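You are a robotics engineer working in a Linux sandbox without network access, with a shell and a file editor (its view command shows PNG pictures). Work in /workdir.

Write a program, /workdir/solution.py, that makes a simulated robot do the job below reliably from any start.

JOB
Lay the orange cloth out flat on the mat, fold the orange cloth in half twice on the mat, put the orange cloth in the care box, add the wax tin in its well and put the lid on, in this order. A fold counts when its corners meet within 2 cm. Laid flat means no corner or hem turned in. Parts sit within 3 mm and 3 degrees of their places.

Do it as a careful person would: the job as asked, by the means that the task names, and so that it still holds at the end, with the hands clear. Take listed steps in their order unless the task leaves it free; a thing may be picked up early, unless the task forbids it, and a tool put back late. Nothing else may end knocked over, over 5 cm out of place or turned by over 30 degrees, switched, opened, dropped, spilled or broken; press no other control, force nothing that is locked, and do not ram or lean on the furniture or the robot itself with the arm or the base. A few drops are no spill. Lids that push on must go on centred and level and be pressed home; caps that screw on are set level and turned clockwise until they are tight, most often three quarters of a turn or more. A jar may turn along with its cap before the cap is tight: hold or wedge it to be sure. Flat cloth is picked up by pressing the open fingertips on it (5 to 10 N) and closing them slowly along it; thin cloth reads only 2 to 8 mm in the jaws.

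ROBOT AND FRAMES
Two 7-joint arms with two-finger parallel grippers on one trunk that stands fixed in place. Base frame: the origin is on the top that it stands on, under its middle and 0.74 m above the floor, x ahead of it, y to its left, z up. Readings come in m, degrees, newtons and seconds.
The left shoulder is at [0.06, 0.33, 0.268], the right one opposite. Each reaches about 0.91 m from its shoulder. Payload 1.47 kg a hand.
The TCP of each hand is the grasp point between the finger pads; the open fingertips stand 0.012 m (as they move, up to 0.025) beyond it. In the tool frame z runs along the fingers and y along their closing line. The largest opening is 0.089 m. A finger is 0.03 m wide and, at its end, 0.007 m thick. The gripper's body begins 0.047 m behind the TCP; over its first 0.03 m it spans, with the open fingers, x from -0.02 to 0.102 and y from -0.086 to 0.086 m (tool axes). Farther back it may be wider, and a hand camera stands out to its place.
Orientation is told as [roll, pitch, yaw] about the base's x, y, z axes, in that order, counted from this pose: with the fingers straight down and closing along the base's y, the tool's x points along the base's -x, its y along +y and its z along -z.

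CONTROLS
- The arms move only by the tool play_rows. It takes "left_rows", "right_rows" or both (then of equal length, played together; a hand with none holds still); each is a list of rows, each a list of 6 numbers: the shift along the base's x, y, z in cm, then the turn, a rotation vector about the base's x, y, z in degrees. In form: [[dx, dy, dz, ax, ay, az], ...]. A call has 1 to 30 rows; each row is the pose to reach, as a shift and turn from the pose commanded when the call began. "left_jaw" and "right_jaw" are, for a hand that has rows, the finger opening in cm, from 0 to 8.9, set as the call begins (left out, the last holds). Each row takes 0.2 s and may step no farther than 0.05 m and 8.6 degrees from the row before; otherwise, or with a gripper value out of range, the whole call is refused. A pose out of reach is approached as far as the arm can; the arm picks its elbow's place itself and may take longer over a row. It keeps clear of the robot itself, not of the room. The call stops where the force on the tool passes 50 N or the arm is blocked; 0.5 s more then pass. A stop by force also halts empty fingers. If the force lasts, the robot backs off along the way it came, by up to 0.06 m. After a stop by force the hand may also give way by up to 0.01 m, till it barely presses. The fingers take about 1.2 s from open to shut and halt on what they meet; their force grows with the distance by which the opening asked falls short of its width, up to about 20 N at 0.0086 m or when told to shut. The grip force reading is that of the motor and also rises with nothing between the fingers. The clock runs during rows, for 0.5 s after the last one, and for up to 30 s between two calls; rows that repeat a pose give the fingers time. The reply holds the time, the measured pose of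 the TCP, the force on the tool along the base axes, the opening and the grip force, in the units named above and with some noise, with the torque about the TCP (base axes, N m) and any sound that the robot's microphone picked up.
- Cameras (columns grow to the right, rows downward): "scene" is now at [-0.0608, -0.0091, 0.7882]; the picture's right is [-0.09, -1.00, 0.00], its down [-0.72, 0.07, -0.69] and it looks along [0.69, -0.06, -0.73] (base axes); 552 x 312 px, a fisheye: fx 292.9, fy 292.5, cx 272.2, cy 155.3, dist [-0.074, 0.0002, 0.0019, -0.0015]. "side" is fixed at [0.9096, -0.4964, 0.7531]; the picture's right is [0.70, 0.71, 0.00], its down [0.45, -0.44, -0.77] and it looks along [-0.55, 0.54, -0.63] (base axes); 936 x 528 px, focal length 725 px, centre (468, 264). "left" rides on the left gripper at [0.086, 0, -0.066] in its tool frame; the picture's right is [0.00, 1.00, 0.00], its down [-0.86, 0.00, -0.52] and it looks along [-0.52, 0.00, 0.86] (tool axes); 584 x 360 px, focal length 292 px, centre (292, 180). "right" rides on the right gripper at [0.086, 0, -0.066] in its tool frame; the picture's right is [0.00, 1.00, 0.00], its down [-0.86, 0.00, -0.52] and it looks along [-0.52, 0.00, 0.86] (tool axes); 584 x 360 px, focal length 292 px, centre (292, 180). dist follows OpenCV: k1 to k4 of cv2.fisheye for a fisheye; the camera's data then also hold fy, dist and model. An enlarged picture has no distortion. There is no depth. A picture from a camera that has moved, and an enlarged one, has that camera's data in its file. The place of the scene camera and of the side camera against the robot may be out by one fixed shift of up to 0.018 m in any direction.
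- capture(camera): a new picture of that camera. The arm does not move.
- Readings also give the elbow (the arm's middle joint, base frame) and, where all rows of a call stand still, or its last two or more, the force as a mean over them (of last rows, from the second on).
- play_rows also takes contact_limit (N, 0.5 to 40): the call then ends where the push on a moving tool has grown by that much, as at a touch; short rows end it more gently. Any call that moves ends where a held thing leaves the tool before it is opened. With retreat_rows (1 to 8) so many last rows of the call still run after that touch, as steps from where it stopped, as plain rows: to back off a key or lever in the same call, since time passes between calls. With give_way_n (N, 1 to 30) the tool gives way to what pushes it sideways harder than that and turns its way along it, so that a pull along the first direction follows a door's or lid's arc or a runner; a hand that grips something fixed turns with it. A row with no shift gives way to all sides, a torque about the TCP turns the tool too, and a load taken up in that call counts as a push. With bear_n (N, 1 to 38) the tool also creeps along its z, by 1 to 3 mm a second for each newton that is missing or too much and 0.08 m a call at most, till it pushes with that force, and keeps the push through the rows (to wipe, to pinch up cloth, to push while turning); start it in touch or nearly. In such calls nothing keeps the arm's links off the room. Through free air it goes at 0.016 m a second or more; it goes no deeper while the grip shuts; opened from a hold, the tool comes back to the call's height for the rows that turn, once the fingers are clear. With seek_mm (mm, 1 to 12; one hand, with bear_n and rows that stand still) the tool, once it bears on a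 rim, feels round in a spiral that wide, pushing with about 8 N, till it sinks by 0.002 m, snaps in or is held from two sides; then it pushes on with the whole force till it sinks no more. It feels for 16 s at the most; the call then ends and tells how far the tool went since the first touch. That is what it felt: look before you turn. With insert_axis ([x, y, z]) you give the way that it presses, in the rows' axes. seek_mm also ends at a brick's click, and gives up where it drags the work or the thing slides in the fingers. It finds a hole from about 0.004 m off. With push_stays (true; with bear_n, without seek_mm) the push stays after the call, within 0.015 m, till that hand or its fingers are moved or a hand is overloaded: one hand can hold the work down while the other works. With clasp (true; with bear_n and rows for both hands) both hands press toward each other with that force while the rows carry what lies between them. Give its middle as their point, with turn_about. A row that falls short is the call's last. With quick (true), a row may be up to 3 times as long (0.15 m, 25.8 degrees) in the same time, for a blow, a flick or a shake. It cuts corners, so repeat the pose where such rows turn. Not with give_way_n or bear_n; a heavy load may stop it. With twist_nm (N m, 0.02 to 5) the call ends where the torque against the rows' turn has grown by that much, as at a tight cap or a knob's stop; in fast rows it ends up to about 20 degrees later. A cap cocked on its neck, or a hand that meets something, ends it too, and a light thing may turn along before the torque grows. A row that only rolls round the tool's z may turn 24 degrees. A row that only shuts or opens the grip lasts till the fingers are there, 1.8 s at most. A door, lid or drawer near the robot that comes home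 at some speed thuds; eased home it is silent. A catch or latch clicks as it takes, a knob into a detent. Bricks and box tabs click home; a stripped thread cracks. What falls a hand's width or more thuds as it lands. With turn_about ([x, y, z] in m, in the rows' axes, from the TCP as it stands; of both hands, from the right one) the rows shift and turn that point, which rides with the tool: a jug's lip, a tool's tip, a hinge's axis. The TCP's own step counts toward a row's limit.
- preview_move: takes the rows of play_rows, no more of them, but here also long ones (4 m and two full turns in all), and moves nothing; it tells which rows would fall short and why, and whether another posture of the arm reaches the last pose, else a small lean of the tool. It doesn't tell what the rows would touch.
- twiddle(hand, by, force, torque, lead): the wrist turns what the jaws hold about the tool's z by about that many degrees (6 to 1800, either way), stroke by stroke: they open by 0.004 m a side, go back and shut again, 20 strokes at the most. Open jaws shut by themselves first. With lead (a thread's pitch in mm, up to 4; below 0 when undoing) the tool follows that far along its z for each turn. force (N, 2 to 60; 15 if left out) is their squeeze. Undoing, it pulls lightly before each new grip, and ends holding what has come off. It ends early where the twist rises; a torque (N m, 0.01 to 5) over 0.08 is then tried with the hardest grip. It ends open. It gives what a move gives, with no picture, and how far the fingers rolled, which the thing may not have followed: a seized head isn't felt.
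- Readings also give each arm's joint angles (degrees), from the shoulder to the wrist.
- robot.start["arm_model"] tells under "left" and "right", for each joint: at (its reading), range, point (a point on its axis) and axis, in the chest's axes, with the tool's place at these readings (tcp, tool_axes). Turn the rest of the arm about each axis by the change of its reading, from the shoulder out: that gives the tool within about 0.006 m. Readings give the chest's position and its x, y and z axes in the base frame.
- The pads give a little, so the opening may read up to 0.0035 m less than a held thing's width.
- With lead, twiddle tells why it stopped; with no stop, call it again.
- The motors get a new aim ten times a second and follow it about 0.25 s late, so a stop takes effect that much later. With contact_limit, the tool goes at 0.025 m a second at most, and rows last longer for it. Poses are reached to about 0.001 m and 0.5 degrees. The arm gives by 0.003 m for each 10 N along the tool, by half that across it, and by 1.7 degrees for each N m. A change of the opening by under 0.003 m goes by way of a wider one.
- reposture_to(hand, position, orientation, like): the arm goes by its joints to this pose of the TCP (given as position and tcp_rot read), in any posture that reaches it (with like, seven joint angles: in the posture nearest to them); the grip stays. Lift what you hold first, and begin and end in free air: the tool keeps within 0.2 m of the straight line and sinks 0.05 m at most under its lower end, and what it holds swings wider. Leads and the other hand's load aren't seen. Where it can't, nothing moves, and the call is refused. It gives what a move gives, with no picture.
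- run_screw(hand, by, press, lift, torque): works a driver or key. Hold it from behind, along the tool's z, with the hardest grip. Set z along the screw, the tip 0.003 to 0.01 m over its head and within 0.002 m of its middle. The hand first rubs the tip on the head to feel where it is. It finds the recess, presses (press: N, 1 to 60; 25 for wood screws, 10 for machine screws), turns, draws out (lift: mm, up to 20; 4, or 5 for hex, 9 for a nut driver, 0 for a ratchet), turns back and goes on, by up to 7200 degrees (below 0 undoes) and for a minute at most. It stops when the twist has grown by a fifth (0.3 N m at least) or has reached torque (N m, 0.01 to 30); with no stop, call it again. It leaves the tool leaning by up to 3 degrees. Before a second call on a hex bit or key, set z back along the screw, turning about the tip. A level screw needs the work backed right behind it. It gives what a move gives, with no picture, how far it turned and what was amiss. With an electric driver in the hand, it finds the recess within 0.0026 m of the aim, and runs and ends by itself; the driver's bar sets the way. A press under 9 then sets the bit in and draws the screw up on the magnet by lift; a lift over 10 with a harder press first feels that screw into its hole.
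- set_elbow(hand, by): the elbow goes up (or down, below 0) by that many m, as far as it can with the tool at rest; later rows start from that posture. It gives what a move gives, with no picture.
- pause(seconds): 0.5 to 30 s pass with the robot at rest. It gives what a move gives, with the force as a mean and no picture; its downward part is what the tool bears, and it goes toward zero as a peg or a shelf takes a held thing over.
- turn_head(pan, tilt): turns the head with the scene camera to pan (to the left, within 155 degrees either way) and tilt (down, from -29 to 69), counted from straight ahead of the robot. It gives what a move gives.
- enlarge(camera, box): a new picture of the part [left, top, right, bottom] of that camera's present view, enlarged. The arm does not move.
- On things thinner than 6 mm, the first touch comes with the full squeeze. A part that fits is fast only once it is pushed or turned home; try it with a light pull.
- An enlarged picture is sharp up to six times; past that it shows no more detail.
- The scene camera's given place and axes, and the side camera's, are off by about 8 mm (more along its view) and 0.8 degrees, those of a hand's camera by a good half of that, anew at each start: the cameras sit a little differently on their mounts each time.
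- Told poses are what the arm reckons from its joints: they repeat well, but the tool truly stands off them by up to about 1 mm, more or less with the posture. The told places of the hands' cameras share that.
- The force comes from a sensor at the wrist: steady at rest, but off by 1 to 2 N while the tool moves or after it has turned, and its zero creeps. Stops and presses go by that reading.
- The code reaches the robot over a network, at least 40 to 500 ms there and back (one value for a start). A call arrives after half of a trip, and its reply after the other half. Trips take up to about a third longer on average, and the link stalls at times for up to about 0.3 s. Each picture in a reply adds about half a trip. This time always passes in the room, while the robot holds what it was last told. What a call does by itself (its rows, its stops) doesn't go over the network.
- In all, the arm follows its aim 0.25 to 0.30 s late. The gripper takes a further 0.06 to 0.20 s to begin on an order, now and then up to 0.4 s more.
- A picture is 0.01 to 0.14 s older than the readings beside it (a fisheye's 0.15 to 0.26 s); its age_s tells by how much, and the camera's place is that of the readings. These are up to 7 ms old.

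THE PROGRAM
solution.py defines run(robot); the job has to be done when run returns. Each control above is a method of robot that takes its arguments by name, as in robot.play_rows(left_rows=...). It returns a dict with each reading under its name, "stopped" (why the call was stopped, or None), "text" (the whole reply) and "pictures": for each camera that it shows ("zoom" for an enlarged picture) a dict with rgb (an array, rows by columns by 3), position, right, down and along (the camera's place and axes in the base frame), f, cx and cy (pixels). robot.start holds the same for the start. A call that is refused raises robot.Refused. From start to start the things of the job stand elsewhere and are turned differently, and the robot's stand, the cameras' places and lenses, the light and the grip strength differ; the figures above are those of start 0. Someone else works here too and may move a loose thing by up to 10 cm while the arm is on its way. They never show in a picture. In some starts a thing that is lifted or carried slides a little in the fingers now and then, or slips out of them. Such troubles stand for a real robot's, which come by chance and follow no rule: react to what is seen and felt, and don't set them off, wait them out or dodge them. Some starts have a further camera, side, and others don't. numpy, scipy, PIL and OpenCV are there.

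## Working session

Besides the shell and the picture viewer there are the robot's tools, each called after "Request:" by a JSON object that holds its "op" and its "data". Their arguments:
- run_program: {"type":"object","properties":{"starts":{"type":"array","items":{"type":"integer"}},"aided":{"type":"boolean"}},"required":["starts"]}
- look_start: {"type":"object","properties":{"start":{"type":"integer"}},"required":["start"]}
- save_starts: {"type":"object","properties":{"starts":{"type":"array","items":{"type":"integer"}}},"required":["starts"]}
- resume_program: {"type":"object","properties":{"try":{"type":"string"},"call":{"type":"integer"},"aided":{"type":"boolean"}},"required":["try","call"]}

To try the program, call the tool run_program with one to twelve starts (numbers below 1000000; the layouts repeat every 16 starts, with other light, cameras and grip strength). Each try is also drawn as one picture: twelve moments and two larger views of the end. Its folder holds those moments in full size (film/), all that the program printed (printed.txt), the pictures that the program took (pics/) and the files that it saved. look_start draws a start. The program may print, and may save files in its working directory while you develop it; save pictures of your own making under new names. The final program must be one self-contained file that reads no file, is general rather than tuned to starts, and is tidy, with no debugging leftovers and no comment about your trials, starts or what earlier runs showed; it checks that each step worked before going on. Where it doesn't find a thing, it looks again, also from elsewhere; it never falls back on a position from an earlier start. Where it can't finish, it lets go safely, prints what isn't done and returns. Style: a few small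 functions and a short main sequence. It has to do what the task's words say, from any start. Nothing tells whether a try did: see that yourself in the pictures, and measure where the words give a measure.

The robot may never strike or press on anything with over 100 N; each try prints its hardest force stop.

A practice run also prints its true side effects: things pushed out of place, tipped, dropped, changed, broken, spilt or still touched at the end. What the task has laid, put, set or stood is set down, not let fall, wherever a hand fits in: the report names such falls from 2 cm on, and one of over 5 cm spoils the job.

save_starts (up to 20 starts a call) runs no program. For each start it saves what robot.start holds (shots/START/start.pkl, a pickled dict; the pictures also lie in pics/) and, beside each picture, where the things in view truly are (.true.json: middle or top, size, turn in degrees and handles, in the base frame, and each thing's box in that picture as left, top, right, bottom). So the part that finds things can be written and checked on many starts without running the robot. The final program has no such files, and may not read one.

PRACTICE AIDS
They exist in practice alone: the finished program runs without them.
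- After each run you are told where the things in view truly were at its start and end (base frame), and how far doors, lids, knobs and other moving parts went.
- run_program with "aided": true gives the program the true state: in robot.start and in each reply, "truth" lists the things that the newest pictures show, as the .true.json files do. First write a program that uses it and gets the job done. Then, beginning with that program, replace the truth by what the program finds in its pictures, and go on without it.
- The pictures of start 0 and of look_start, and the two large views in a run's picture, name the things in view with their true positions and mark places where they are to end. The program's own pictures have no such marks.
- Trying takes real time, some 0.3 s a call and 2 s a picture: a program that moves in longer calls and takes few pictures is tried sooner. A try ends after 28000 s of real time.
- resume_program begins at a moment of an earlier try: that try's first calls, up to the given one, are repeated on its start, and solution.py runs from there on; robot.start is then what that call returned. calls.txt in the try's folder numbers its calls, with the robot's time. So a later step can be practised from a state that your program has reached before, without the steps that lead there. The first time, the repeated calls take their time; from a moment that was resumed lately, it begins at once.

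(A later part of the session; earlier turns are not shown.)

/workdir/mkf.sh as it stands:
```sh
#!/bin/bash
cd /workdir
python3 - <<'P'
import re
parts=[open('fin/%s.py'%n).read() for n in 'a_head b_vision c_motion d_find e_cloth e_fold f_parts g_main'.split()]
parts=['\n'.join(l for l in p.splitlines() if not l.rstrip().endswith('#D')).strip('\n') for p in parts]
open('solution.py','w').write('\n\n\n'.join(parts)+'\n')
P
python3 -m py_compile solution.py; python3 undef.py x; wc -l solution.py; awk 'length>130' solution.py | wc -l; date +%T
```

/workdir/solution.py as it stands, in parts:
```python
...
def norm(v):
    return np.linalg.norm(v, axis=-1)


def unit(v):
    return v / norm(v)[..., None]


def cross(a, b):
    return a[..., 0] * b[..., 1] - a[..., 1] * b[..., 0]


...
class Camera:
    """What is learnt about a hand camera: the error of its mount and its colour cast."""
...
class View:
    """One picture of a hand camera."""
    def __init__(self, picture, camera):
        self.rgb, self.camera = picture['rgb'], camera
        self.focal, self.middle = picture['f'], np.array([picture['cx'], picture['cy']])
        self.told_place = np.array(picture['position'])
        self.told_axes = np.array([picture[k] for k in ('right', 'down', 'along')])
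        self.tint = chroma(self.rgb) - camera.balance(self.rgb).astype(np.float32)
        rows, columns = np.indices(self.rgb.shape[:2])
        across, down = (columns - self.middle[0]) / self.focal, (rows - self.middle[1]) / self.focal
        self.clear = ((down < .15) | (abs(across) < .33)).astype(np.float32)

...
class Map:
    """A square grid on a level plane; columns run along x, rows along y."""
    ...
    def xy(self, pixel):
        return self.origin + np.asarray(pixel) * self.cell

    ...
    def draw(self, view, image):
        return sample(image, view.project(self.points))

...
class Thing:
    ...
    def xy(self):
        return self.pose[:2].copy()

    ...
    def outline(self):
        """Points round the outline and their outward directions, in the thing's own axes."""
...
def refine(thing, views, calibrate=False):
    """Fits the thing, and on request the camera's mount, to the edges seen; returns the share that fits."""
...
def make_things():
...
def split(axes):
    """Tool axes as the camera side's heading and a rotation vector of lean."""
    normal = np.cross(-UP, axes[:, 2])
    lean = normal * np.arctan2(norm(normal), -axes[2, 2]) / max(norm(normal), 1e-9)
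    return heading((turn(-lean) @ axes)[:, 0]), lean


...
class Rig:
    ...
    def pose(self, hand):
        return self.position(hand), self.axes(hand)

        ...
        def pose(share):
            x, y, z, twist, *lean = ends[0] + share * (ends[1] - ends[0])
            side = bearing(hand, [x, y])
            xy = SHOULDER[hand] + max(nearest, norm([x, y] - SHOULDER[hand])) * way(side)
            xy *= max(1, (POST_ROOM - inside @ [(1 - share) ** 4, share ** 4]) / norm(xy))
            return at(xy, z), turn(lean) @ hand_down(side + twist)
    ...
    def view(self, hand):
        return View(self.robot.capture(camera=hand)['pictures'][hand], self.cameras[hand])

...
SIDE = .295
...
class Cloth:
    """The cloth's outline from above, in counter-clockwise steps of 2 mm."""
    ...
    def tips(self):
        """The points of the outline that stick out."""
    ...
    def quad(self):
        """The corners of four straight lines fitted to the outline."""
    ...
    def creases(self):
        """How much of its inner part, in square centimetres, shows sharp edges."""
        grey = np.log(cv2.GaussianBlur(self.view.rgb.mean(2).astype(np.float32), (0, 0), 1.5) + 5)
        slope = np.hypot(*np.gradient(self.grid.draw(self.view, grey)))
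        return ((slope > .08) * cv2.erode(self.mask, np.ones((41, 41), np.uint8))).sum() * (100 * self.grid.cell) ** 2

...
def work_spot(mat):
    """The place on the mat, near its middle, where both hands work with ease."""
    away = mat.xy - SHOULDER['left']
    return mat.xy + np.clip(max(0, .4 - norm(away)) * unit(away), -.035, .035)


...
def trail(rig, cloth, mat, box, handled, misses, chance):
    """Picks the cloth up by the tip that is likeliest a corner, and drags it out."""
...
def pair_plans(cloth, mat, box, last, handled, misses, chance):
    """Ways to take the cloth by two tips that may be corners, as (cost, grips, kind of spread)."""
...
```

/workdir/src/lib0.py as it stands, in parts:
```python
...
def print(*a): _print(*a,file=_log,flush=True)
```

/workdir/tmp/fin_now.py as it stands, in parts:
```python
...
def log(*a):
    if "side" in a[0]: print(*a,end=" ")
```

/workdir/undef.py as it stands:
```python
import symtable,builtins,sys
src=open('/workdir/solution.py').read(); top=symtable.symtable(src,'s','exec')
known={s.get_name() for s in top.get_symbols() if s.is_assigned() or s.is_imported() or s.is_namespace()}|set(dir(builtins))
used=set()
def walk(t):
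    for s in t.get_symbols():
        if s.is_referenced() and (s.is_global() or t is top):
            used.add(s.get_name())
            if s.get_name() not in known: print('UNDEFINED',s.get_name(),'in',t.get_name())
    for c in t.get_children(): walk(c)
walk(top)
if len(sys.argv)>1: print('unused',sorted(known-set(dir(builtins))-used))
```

View /workdir/tmp/m.png

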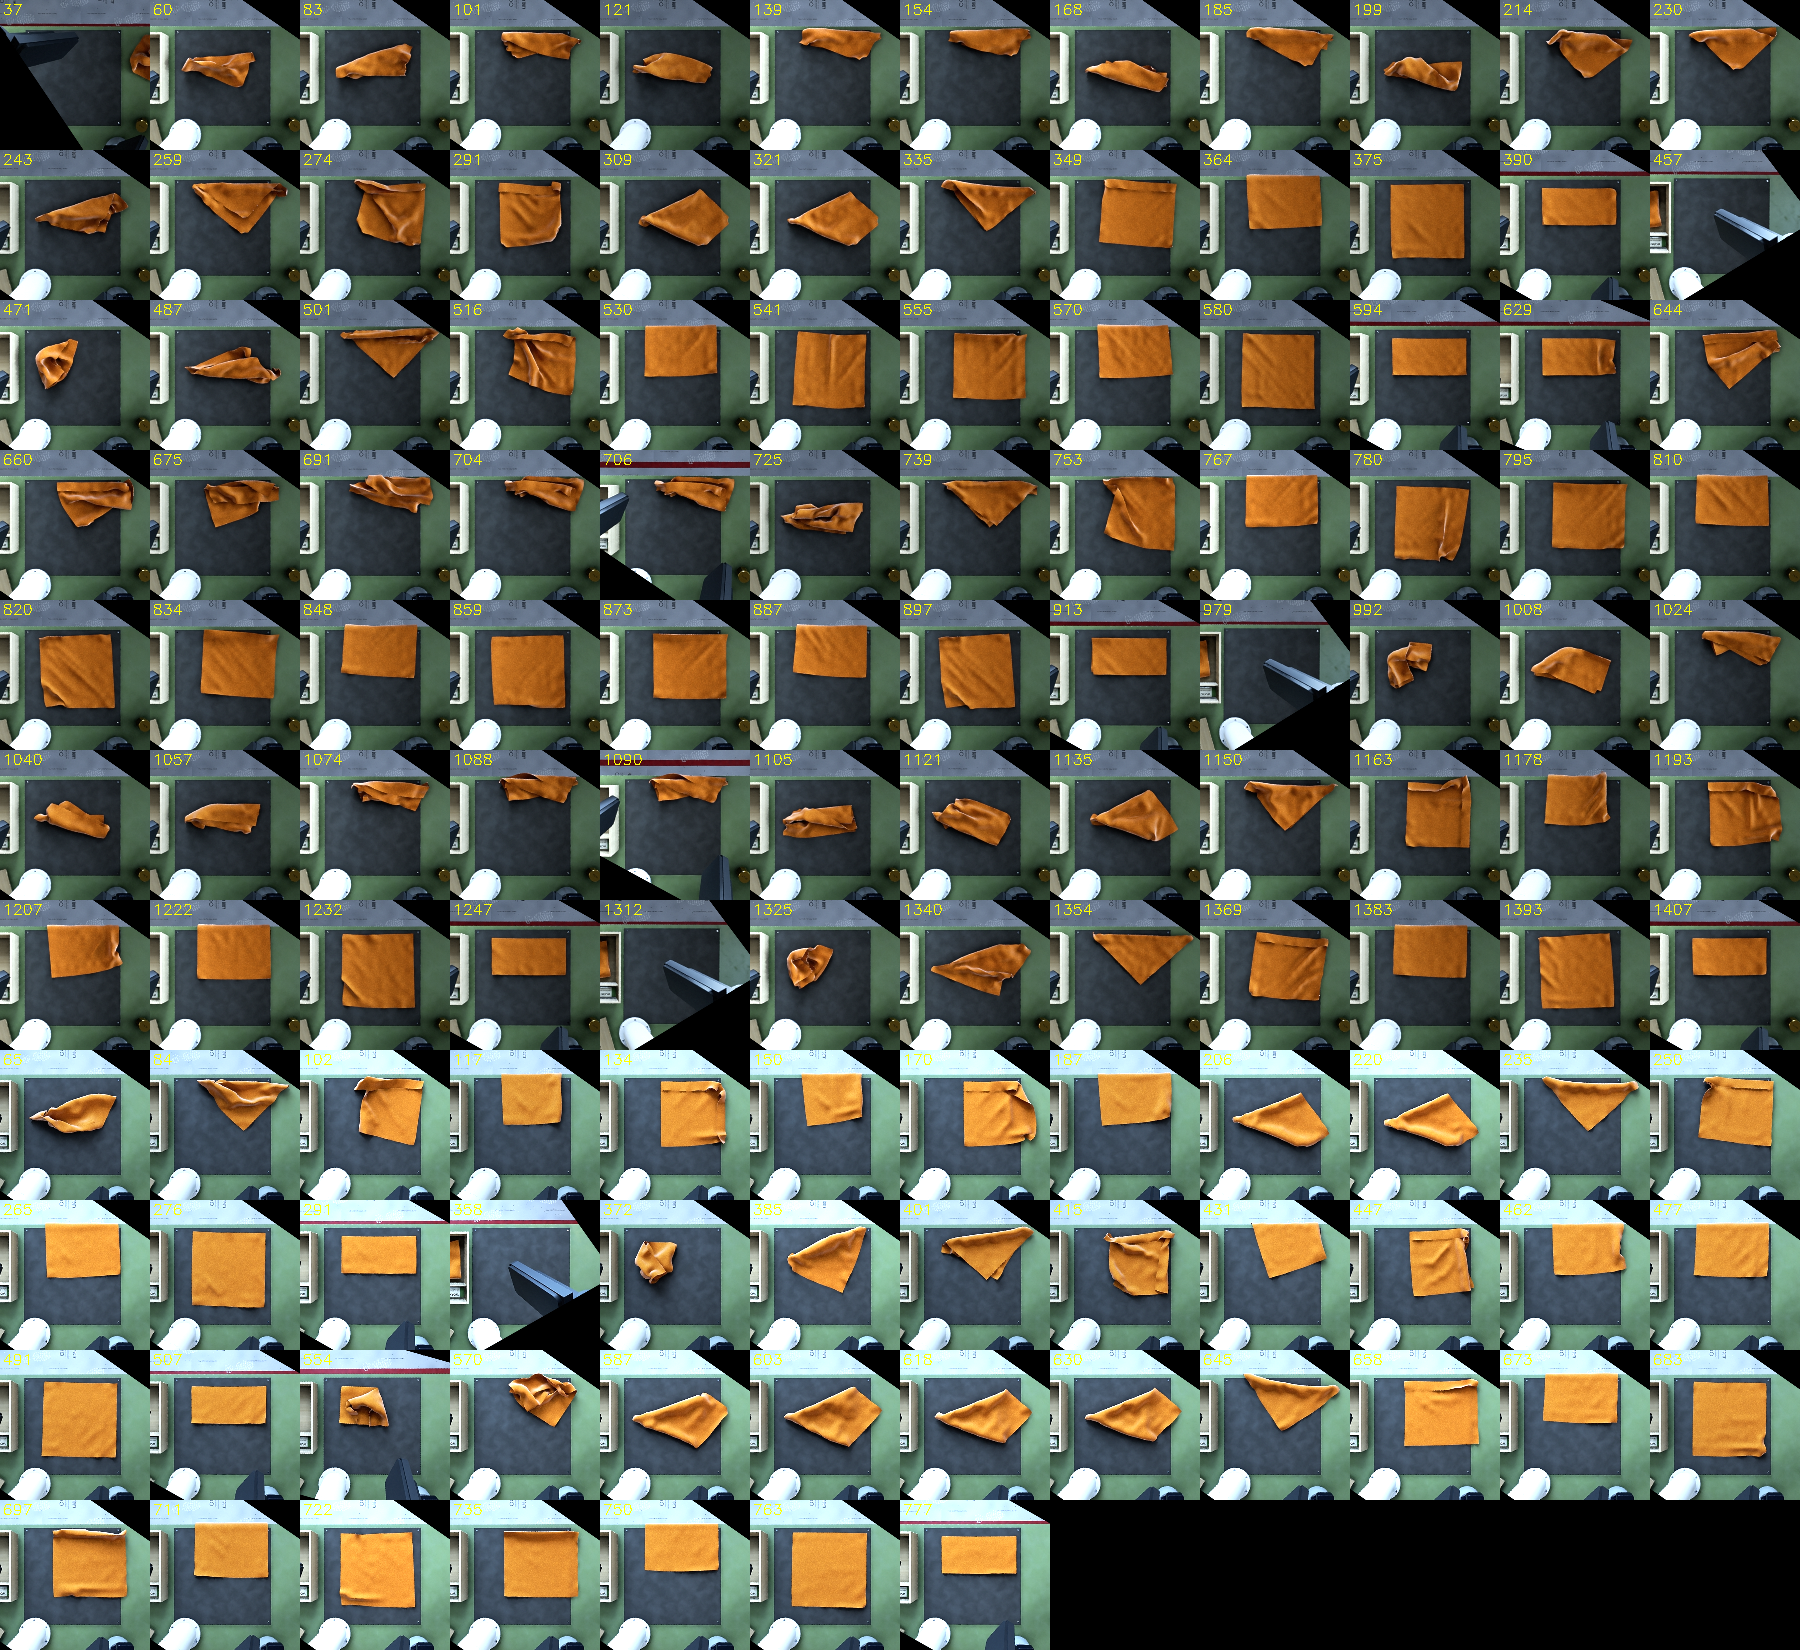

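View /workdir/tmp/m2.png

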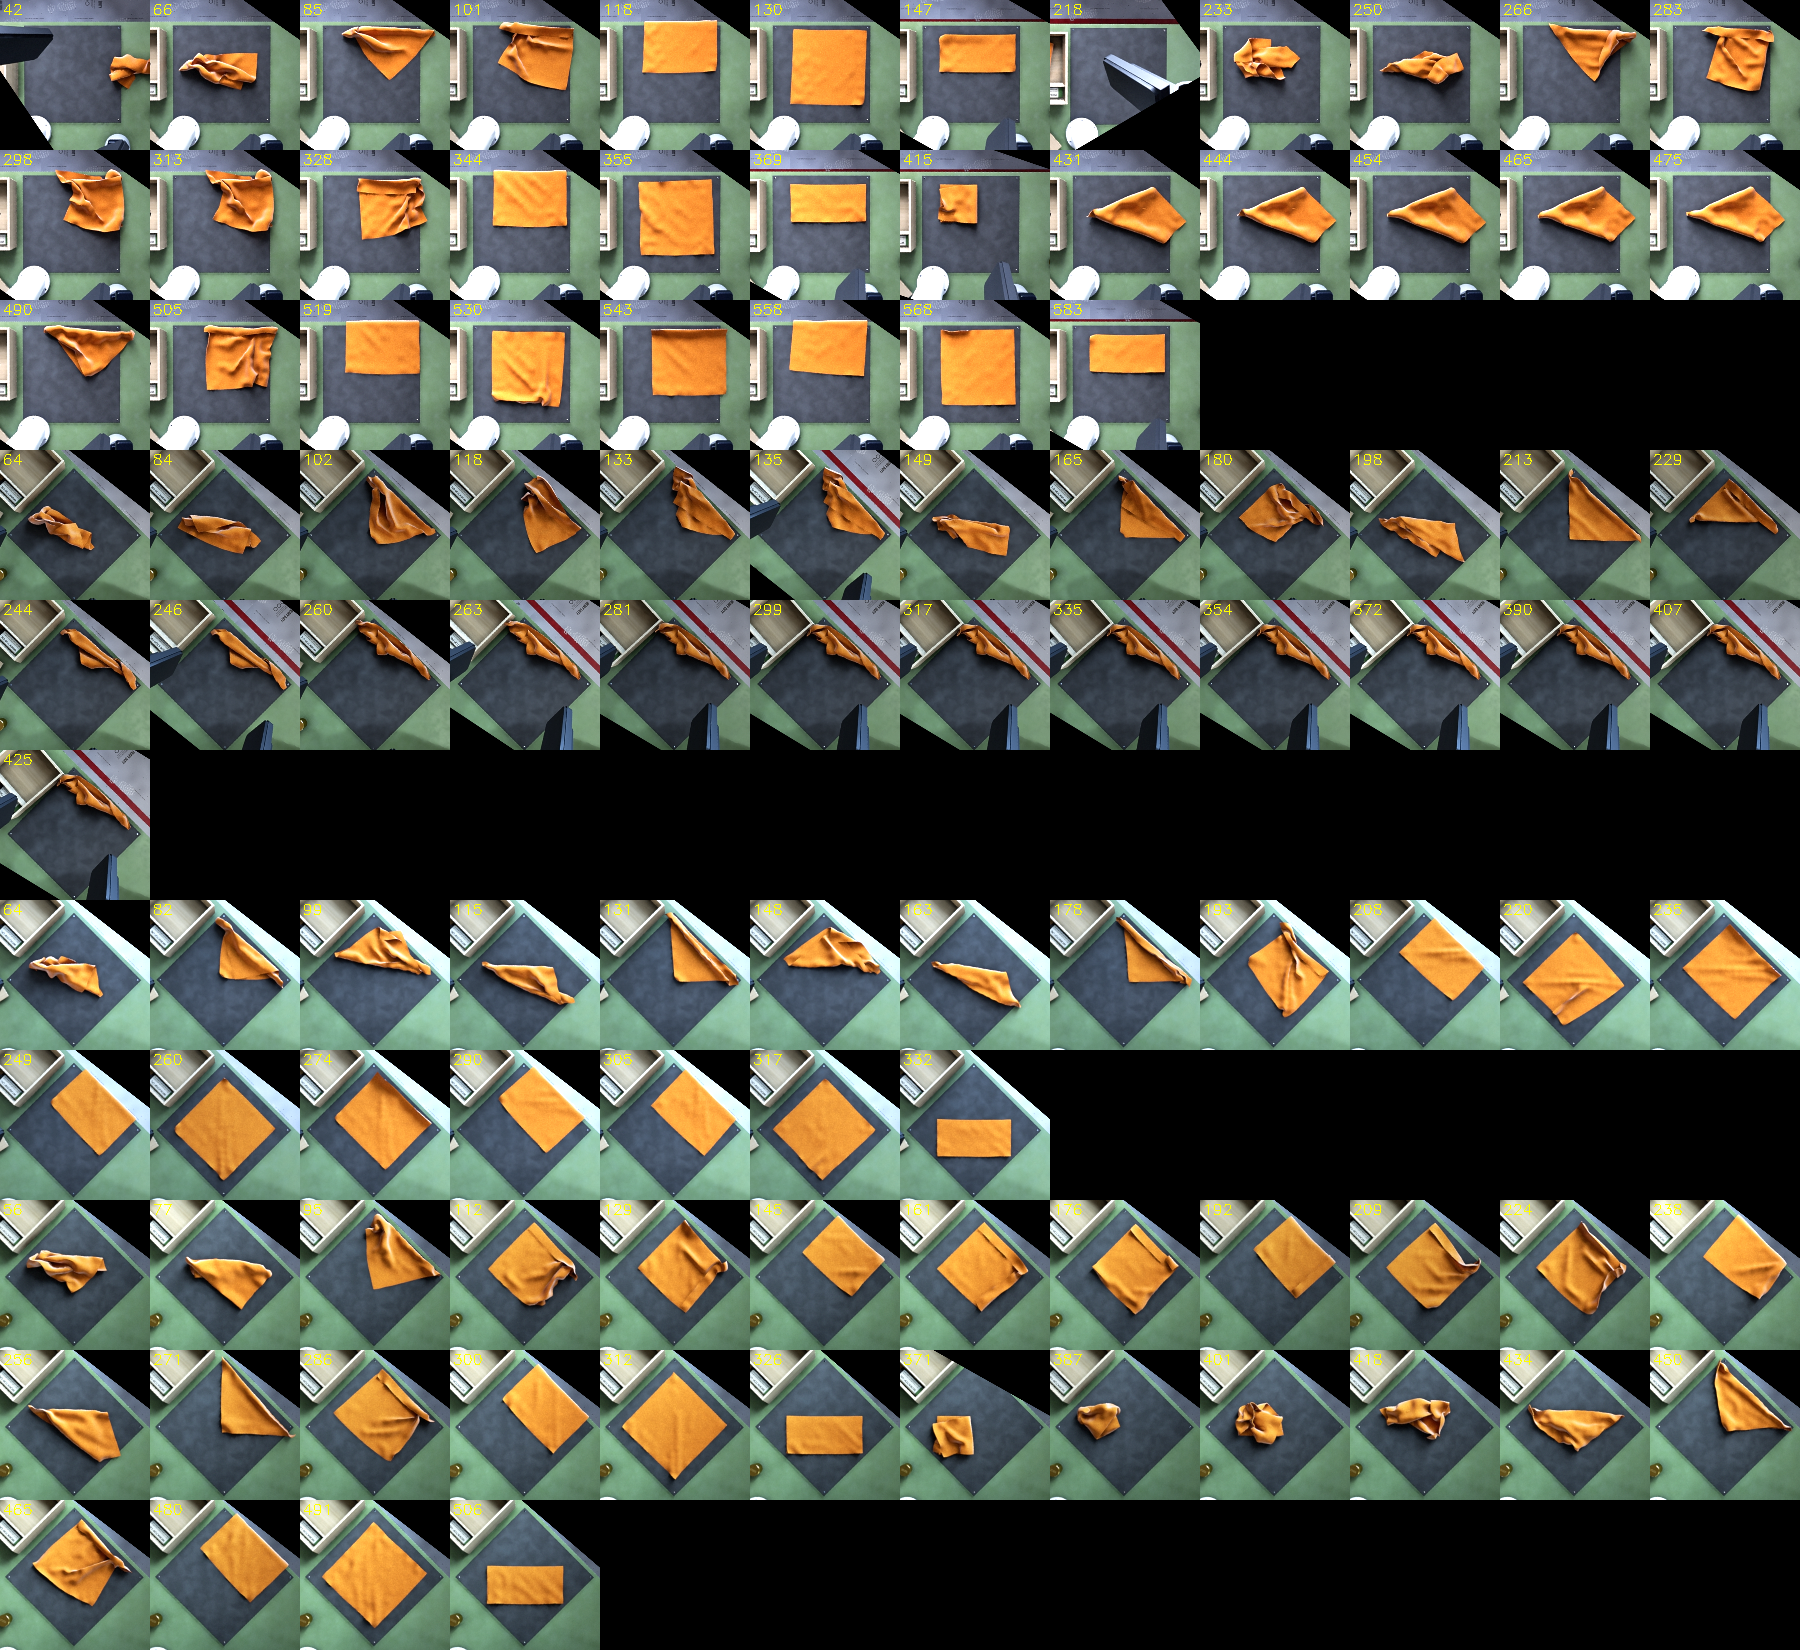

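```bash
cd /workdir && ./mkf.sh && cat > tpl.py <<'E'
import glob,json,cv2,numpy as np,re
exec(open('solution.py').read())
def load(p,cam):
    j=json.load(open(p[:-4]+'.json')); j['rgb']=cv2.imread(p)[...,::-1].copy(); return View(j,cam)
def setup(s):
    mat,box,lid,tin=make_things(); B=s in(68,73,74,75); mat.pose[:3]=(.29,.18,90) if B else (.403,.064,45); box.pose[:3]=(.329,.505,90) if B else (.66,.266,45)
    cam=Camera('left'); f=sorted(glob.glob('runs/081_start%d/pics/*_left.png'%s),key=lambda p:int(p.split('/')[-1].split('_')[0]))
    views=[load(p,cam) for p in f[1:6]]; refine(mat,views,True); return mat,box,cam,f
class R: pass
def park(*a): pass
def pinch(rig,grips,o=.06): print('    pinch',{h:(g[0].round(3),round(split(g[1])[0])) for h,g in grips.items()}); return False
tiles=[]
for s in range(64,76):
    mat,box,cam,f=setup(s); prev=None
    for p in f:
        n=int(p.split('/')[-1].split('_')[0]); pos=np.array(json.load(open(p[:-4]+'.json'))['position'])
        if n<22 or abs(pos[2]-.54)>.004: continue
        c=Cloth(load(p,cam),work_spot(mat))
        if c.share<=.05: continue
        if s==70 and n in(246,263,281,425) or s==74 and n in (431,444) or s==75 and n in (587,603):
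            if s==70 and n>270: box.pose[:3]=.638,.266,41
            ch=np.random.default_rng(0); print(s,n,[(t.xy.round(3),round(t.angle)) for t in c.tips()])
            print('   ',[(round(k[0],1),k[2],k[1] and {h:g[0].round(3) for h,g in k[1].items()}) for k in pair_plans(c,mat,box,'trail' if s>70 else 'side',[],0,ch)]); trail(None,c,mat,box,[],0,ch)
        if c.share>.93:
            q=c.quad(); w=unit(np.roll(q,-1,0)-q); d=abs(cross(w,c.outline[:,None]-q)).min(1)
            print(s,n,'share %.3f minside %.3f gap %.4f notch %.4f crease %.2f'%(c.share,norm(q-np.roll(q,1,0)).min()/SIDE,norm(q[:,None]-c.outline).min(1).max(),d.max(),c.creases()))
            g=Map(c.middle,.2,.00125,.005); im=np.ascontiguousarray(g.draw(c.view,c.view.rgb)[::-1,::-1].transpose(1,0,2)[...,::-1]); cv2.putText(im,'%d %d %.3f %.0f'%(s,n,c.share,d.max()*1000),(2,16),0,.6,(0,255,255),2); tiles.append(im)
while len(tiles)%6: tiles.append(0*tiles[0])
cv2.imwrite('tmp/m.png',np.vstack([np.hstack(tiles[k:k+6]) for k in range(0,len(tiles),6)]))
E
python3 tpl.py
```

```text
unused ['run']
1479 solution.py
2
03:20:13
64 220 share 0.937 minside 0.845 gap 0.0098 notch 0.0078 crease 0.49
64 260 share 1.013 minside 1.003 gap 0.0104 notch 0.0070 crease 0.00
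64 317 share 1.007 minside 0.981 gap 0.0058 notch 0.0044 crease 0.00
65 147 share 0.998 minside 0.975 gap 0.0042 notch 0.0109 crease 0.00
66 312 share 1.017 minside 1.001 gap 0.0046 notch 0.0035 crease 0.00
66 491 share 1.008 minside 0.993 gap 0.0038 notch 0.0024 crease 0.00
67 153 share 1.016 minside 0.988 gap 0.0041 notch 0.0028 crease 0.00
67 325 share 1.020 minside 1.003 gap 0.0096 notch 0.0065 crease 0.00
68 375 share 1.012 minside 0.997 gap 0.0052 notch 0.0044 crease 0.00
68 541 share 0.967 minside 0.938 gap 0.0086 notch 0.0078 crease 0.00
68 580 share 0.997 minside 0.980 gap 0.0036 notch 0.0032 crease 0.00
68 820 share 0.967 minside 0.959 gap 0.0061 notch 0.0081 crease 3.25
68 859 share 0.954 minside 0.917 gap 0.0061 notch 0.0046 crease 0.00
68 897 share 0.964 minside 0.961 gap 0.0074 notch 0.0102 crease 1.84
68 1232 share 0.986 minside 0.976 gap 0.0076 notch 0.0083 crease 2.58
68 1393 share 0.988 minside 0.978 gap 0.0069 notch 0.0047 crease 0.00
69 146 share 1.010 minside 0.993 gap 0.0056 notch 0.0036 crease 0.00
70 246 [(array([0.618, 0.116]), 64), (array([0.492, 0.036]), 127), (array([ 0.387, -0.187]), 75)]
    [(np.float64(1.8), 'side', {'left': array([0.516, 0.008]), 'right': array([ 0.418, -0.172])})]
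    pinch {'right': (array([ 0.418, -0.172]), 25)}
70 263 [(array([0.653, 0.143]), 56), (array([0.584, 0.082]), 143), (array([0.53 , 0.049]), 108), (array([ 0.425, -0.163]), 65)]
    [(np.float64(inf), 'side', None), (np.float64(inf), 'side', None)]
    pinch {'right': (array([0.564, 0.031]), -41)}
70 281 [(array([0.651, 0.12 ]), 122), (array([0.622, 0.138]), 46), (array([0.53 , 0.048]), 108), (array([ 0.427, -0.164]), 68)]
    [(np.float64(inf), 'side', None), (np.float64(inf), 'side', None)]
    pinch {'right': (array([0.564, 0.032]), -41)}
70 425 [(array([0.646, 0.105]), 132), (array([0.604, 0.131]), 37), (array([0.583, 0.08 ]), 132), (array([0.53 , 0.049]), 108), (array([ 0.426, -0.163]), 66)]
    [(np.float64(inf), 'side', None), (np.float64(inf), 'side', None), (np.float64(inf), 'side', None)]
    pinch {'left': (array([0.619, 0.083]), -140)}
71 158 share 1.013 minside 0.987 gap 0.0065 notch 0.0040 crease 0.00
72 144 share 1.007 minside 0.980 gap 0.0036 notch 0.0030 crease 0.00
73 142 share 1.025 minside 1.007 gap 0.0058 notch 0.0038 crease 0.00
74 130 share 1.005 minside 0.987 gap 0.0083 notch 0.0054 crease 0.00
74 355 share 0.991 minside 0.984 gap 0.0038 notch 0.0053 crease 0.00
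74 431 [(array([ 0.301, -0.076]), 96), (array([0.436, 0.051]), 112), (array([0.323, 0.309]), 61), (array([0.214, 0.009]), 119)]
    [(np.float64(4.1), 'side', {'left': array([0.402, 0.067]), 'right': array([ 0.303, -0.028])}), (np.float64(0.0), 'diagonal', {'left': array([0.333, 0.275]), 'right': array([ 0.301, -0.026])}), (np.float64(1.8), 'side', {'left': array([0.333, 0.275]), 'right': array([0.398, 0.051])}), (np.float64(1.4), 'diagonal', {'left': array([0.333, 0.275]), 'right': array([0.252, 0.009])})]
    pinch {'right': (array([0.333, 0.275]), -74)}
74 444 [(array([0.436, 0.052]), 106), (array([0.328, 0.308]), 54), (array([0.218, 0.008]), 127), (array([ 0.305, -0.076]), 97)]
    [(np.float64(1.7), 'side', {'left': array([0.334, 0.274]), 'right': array([0.398, 0.05 ])}), (np.float64(1.8), 'diagonal', {'left': array([0.334, 0.274]), 'right': array([0.256, 0.008])}), (np.float64(3.7), 'side', {'left': array([0.402, 0.07 ]), 'right': array([ 0.305, -0.026])}), (np.float64(-0.1), 'diagonal', {'left': array([0.334, 0.274]), 'right': array([ 0.305, -0.028])})]
    pinch {'right': (array([0.334, 0.274]), 100)}
74 568 share 1.007 minside 0.993 gap 0.0062 notch 0.0053 crease 0.00
75 276 share 0.992 minside 0.991 gap 0.0059 notch 0.0040 crease 0.00
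75 491 share 1.003 minside 0.991 gap 0.0040 notch 0.0022 crease 0.00
75 587 [(array([ 0.34 , -0.039]), 124), (array([0.419, 0.043]), 113), (array([0.315, 0.338]), 68), (array([0.202, 0.085]), 107)]
    [(np.float64(0.8), 'diagonal', {'left': array([0.316, 0.303]), 'right': array([ 0.348, -0.001])}), (np.float64(1.1), 'diagonal', {'left': array([0.316, 0.303]), 'right': array([0.379, 0.037])}), (np.float64(1.4), 'side', {'left': array([0.316, 0.303]), 'right': array([0.244, 0.081])})]
    pinch {'left': (array([0.316, 0.303]), -89)}
75 603 [(array([ 0.353, -0.055]), 106), (array([0.444, 0.05 ]), 116), (array([0.325, 0.333]), 55), (array([0.208, 0.075]), 115)]
    [(np.float64(0.0), 'diagonal', {'left': array([0.323, 0.298]), 'right': array([ 0.347, -0.009])}), (np.float64(1.5), 'diagonal', {'left': array([0.323, 0.298]), 'right': array([0.406, 0.05 ])}), (np.float64(1.9), 'side', {'left': array([0.323, 0.298]), 'right': array([0.246, 0.075])})]
    pinch {'left': (array([0.323, 0.298]), -93)}
75 683 share 0.983 minside 0.988 gap 0.0114 notch 0.0075 crease 0.00
75 722 share 0.978 minside 0.953 gap 0.0057 notch 0.0048 crease 2.11
75 763 share 1.015 minside 1.004 gap 0.0064 notch 0.0038 crease 0.00
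```

View /workdir/tmp/m.png

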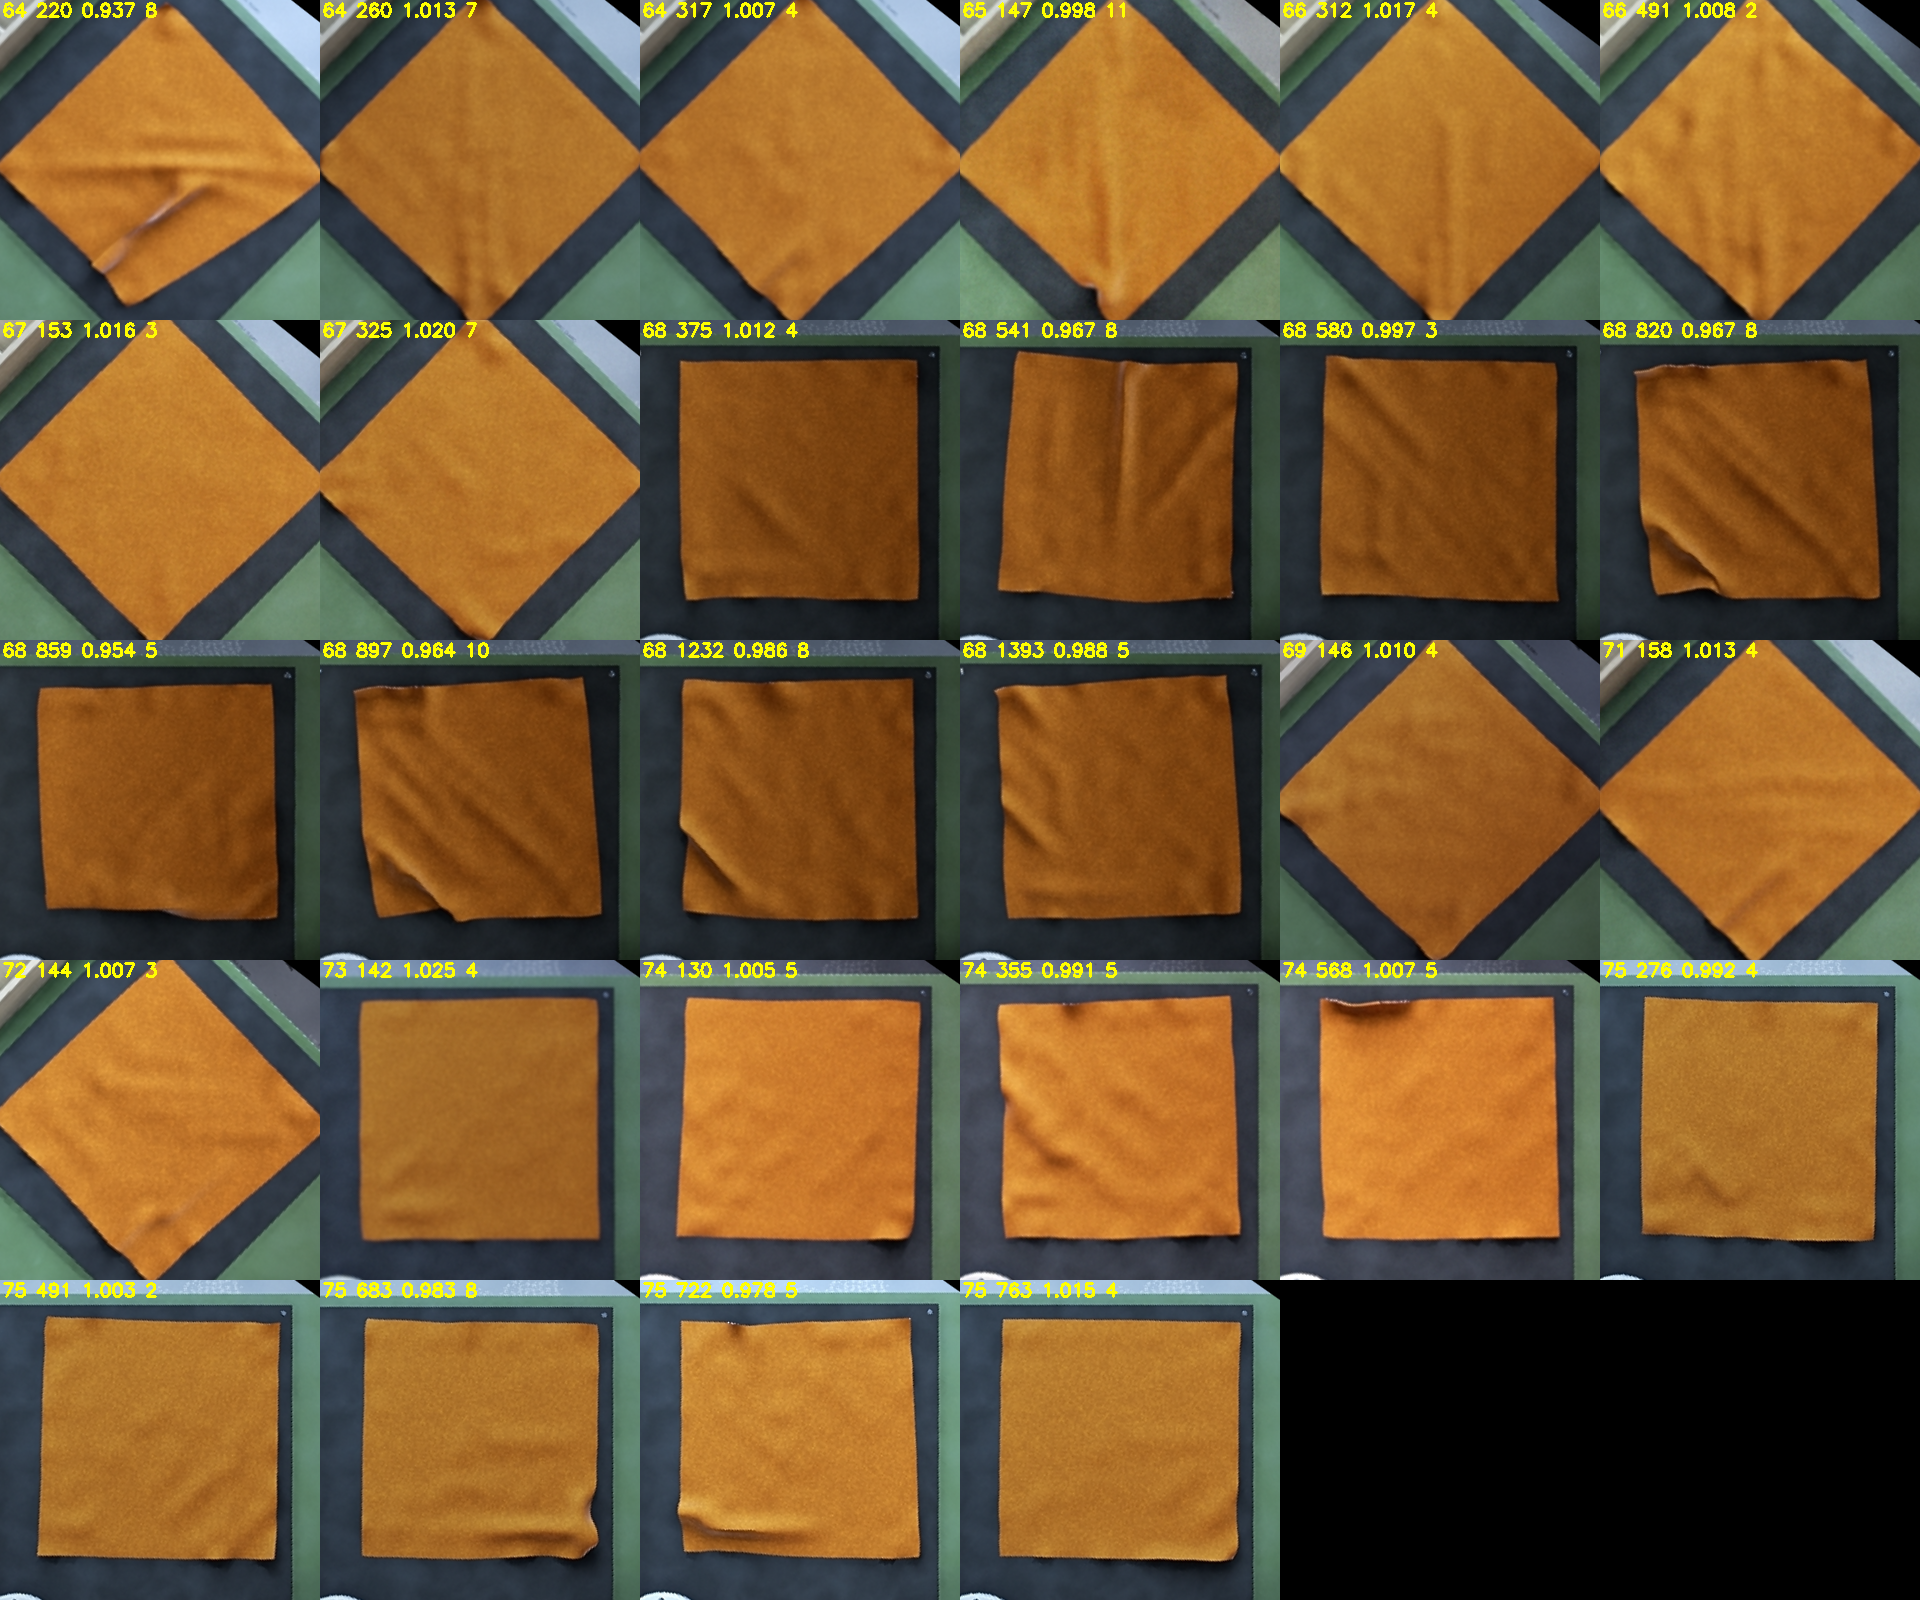

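```bash
cd /workdir && python3 - <<'E'
import glob,re,json,numpy as np
rows=[]
for d in glob.glob('runs/06[0-9]_*'):
    try: L=open(d+'/log.txt').read().splitlines()
    except: continue
    m=[l for l in L if l.startswith('mat ')]
    if not m: continue
    mat=json.loads(re.findall(r'\[[^\]]*\]',m[0])[0]); t=np.radians(mat[2]); A=np.array([[np.cos(t),np.sin(t)],[-np.sin(t),np.cos(t)]])
    for i,l in enumerate(L):
        if l.strip().startswith('pinch'):
            stop='STOP' in L[i-1] and 'as much as was asked' not in L[i-1]
            for p,o in re.findall(r'\[\s*([-\d. e]+)\] F\[[^\]]*\] o=([\d.]+)',l):
                p=np.array(p.split(),float); loc=A@(p[:2]-mat[:2]); rows.append((abs(loc).max()-.195,float(o),stop,mat[2]>70,p[2]))
r=np.array(rows); print(len(r))
for a,b in ((-1,-.06),(-.06,-.04),(-.04,-.03),(-.03,-.02),(-.02,-.01),(-.01,0),(0,.01),(.01,.02),(.02,.04),(.04,1)):
    k=r[(r[:,0]>a)&(r[:,0]<=b)]; print(a,b,len(k),'empty',(k[:,1]<=.001).sum(),'wide',(k[:,1]>=.025).sum(),'stops',k[:,2].sum(),'B',k[:,3].sum())
E
grep -h -B2 -A3 -E "STOP.*(passed|50)" runs/067_*/log.txt | grep -v own | cut -c1-200 | head -50
```

```text
831
-1 -0.06 437 empty 1 wide 0 stops 53.0 B 297.0
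-0.06 -0.04 122 empty 0 wide 0 stops 19.0 B 70.0
-0.04 -0.03 66 empty 0 wide 0 stops 15.0 B 48.0
-0.03 -0.02 54 empty 0 wide 0 stops 2.0 B 42.0
-0.02 -0.01 29 empty 0 wide 0 stops 4.0 B 24.0
-0.01 0 25 empty 0 wide 0 stops 3.0 B 25.0
0 0.01 21 empty 0 wide 0 stops 1.0 B 21.0
0.01 0.02 14 empty 0 wide 0 stops 4.0 B 14.0
0.02 0.04 19 empty 0 wide 0 stops 0.0 B 19.0
0.04 1 44 empty 0 wide 0 stops 1.0 B 29.0
   quad [0.2931 0.2964 0.291  0.2958] [0.0034 0.0024 0.0034 0.0036]
   STOP #144 361.6 stopped in row 1 (left hand): the force on the tool passed its limit at 50 N (the readings are from after the stop); the commanded
   pinch [0.323  0.284  0.0045] F[0.0, 0.1, 1.8] o=0.0029 [0.3146 0.0266 0.0048] F[0.3, -0.5, 0.9] o=0.0029 t 363.2 # 145
   STOP #147 367.5 stopped in row 3 (left hand): the force on the tool changed by as much as was asked; the commanded pose now lies on the row's line
   hang [0.23   0.2877 0.1703] F[0.2, -1.0, -0.2] o=0.0029 [0.2302 0.0195 0.1697] F[0.0, 0.7, 0.0] o=0.0029 t 367.5 # 147
--
   quad [0.292  0.2985 0.2941 0.2961] [0.0042 0.0025 0.003  0.0015]
   STOP #178 422.1 stopped in row 1 (left hand): the force on the tool passed its limit at 50 N (the readings are from after the stop); the commanded
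   pinch [0.3179 0.2873 0.0046] F[-0.6, 0.2, 0.9] o=0.0024 [0.3157 0.0286 0.0044] F[0.1, 0.1, 0.9] o=0.0032 t 423.5 # 179
   STOP #181 427.3 stopped in row 2 (left hand): the force on the tool changed by as much as was asked; the commanded pose now lies on the row's line
   hang [0.2305 0.2883 0.1702] F[-0.1, -0.9, -0.1] o=0.0024 [0.2307 0.0198 0.1709] F[0.0, 0.9, -0.1] o=0.0028 t 427.3 # 181
--
   quad [0.4719 0.1721 0.2327 0.4186] [0.1506 0.008  0.0163 0.0318]
   pinch [0.4574 0.2696 0.0061] F[3.9, -3.8, 9.1] o=0.0132 [0.3245 0.1092 0.0047] F[1.5, -0.8, 8.0] o=0.0040 t 144.5 # 66
   STOP #68 150.0 stopped in row 7 (left hand): the force on the tool changed by as much as was asked; the commanded pose now lies on the row's line
   span 0.204 0.248
   taut [0.1945 0.2377 0.305 ] F[0.1, -1.2, -0.1] o=0.0032 [ 0.1971 -0.0158  0.306 ] F[0.1, 0.8, -0.3] o=0.0027 t 150.0 # 68
--
   quad [0.2987 0.2649 0.2724 0.2171] [0.0053 0.0062 0.011  0.0079]
   STOP #81 179.0 stopped in row 1 (left hand): the force on the tool passed its limit at 50 N (the readings are from after the stop); the commanded
   pinch [0.3087 0.2504 0.004 ] F[-0.5, 1.0, 3.3] o=0.0027 [0.2584 0.0024 0.0049] F[-0.6, -0.3, 1.5] o=0.0032 t 180.4 # 82
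   STOP #84 184.3 stopped in row 4 (left hand): the force on the tool changed by as much as was asked; the commanded pose now lies on the row's line
   span 0.249 0.260
--
   quad [0.2975 0.297  0.2979 0.2971] [0.003  0.0066 0.0038 0.0019]
   STOP #107 234.9 stopped in row 1 (left hand): the force on the tool passed its limit at 50 N (the readings are from after the stop); the commanded
   pinch [0.3157 0.2891 0.0043] F[-0.4, -0.2, 0.3] o=0.0027 [0.3176 0.0266 0.0048] F[0.3, 0.1, 0.9] o=0.0027 t 236.3 # 108
   STOP #110 240.7 stopped in row 3 (right hand): the force on the tool changed by as much as was asked; the commanded pose now lies on the row's lin
   hang [0.2301 0.2884 0.1704] F[0.1, -1.2, -0.3] o=0.0027 [0.2301 0.0198 0.1708] F[-0.1, 0.9, -0.4] o=0.0027 t 240.7 # 110
--
   quad [0.2995 0.2915 0.3002 0.2957] [0.0091 0.0022 0.0044 0.0032]
   STOP #105 250.2 stopped in row 1 (left hand): the force on the tool passed its limit at 50 N (the readings are from after the stop); the commanded
   pinch [0.3172 0.2904 0.0049] F[-0.4, 0.0, 1.6] o=0.0030 [0.3226 0.0297 0.0046] F[-0.5, -0.6, 2.7] o=0.0027 t 252.5 # 106
   STOP #108 256.8 stopped in row 3 (right hand): the force on the tool changed by as much as was asked; the commanded pose now lies on the row's lin
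   hang [0.2305 0.2888 0.1694] F[0.5, 0.0, 0.0] o=0.0030 [0.2303 0.0178 0.1699] F[-0.4, 0.4, -0.2] o=0.0027 t 256.8 # 108
--
   quad [0.2712 0.0916 0.322  0.0925] [0.0011 0.0407 0.0151 0.0023]
   pinch [0.4727 0.2167 0.0035] F[-2.2, -0.4, 9.6] o=0.0121 [ 0.4042 -0.0301  0.0031] F[-1.1, -2.1, 7.8] o=0.0104 t 121.1 # 48
   STOP #50 127.1 stopped in row 11 (left hand): the force on the tool changed by as much as was asked; the commanded pose now lies on the row's lin
   span 0.252 0.334
   taut [0.4651 0.241  0.3088] F[-0.5, 0.2, 0.1] o=0.0121 [0.2255 0.0007 0.309 ] F[0.4, 0.5, -0.4] o=0.0036 t 127.1 # 50
--
   quad [0.2989 0.2994 0.2926 0.297 ] [0.0012 0.0043 0.0034 0.0065]
   STOP #230 545.0 stopped in row 1 (left hand): the force on the tool passed its limit at 50 N (the readings are from after the stop); the commanded
   pinch [0.3206 0.2852 0.0045] F[0.2, 0.8, 4.4] o=0.0031 [0.318  0.024  0.0041] F[0.6, -2.2, 2.6] o=0.0029 t 547.2 # 231
   STOP #233 551.3 stopped in row 3 (left hand): the force on the tool changed by as much as was asked; the commanded pose now lies on the row's line
   hang [0.2304 0.2894 0.1695] F[0.0, -0.9, 0.0] o=0.0031 [0.2306 0.0211 0.1698] F[-0.2, 0.7, -0.2] o=0.0029 t 551.3 # 233
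--
   quad [0.2308 0.0427 0.3832 0.5391] [0.0014 0.0009 0.1674 0.0316]
   STOP #69 169.4 stopped in row 1 (left hand): the force on the tool passed its limit at 50 N (the readings are from after the stop); the commanded
```

```bash
cd /workdir && grep -n capture runs/081_start74/calls.txt | sed -n '34,46p' | tr '\n' ';'; echo; awk '$1>=395 && $1<=450' runs/081_start74/calls.txt | awk '{printf "%s:%.1f%s ", $1, $2-p, ($4=="play_rows"?"":"("$4")"); p=$2}'; echo; grep -h -E "^#|pinch|span|taut" runs/067_start*/log.txt | grep -A3 -E "diagonal" | grep -E "taut" | awk '{print}' | grep -E "o=0.000" | cut -c1-170
```

```text
347:347 898.8 s capture;354:354 910.5 s capture;357:357 915.9 s capture;360:360 920.8 s capture;362:362 923.5 s capture;377:377 964.9 s capture;389:389 994.2 s capture;399:399 1023.0 s capture;409:409 1053.5 s capture;419:419 1081.9 s capture;433:433 1122.6 s capture;447:447 1162.0 s capture;461:461 1205.6 s capture;
395:1012.1 396:1.7 397:4.5 398:4.3 399:0.4(capture) 400:4.9 401:1.6 402:2.5 403:1.4 404:6.6 405:2.6 406:1.8 407:4.5 408:4.1 409:0.5(capture) 410:4.9 411:1.5 412:2.5 413:1.5 414:4.2 415:2.9 416:1.8 417:4.5 418:4.2 419:0.4(capture) 420:5.2 421:1.5 422:2.5 423:1.4 424:6.6 425:3.1 426:1.6 427:3.9 428:2.1 429:1.9 430:4.7 431:4.4 432:1.4(set_elbow) 433:0.4(capture) 434:4.6 435:1.7 436:2.5 437:2.1 438:3.4 439:3.2 440:1.8 441:3.6 442:3.7 443:1.8 444:4.7 445:4.4 446:1.5(set_elbow) 447:0.4(capture) 448:5.2 449:1.7(set_elbow) 450:1.6 
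```

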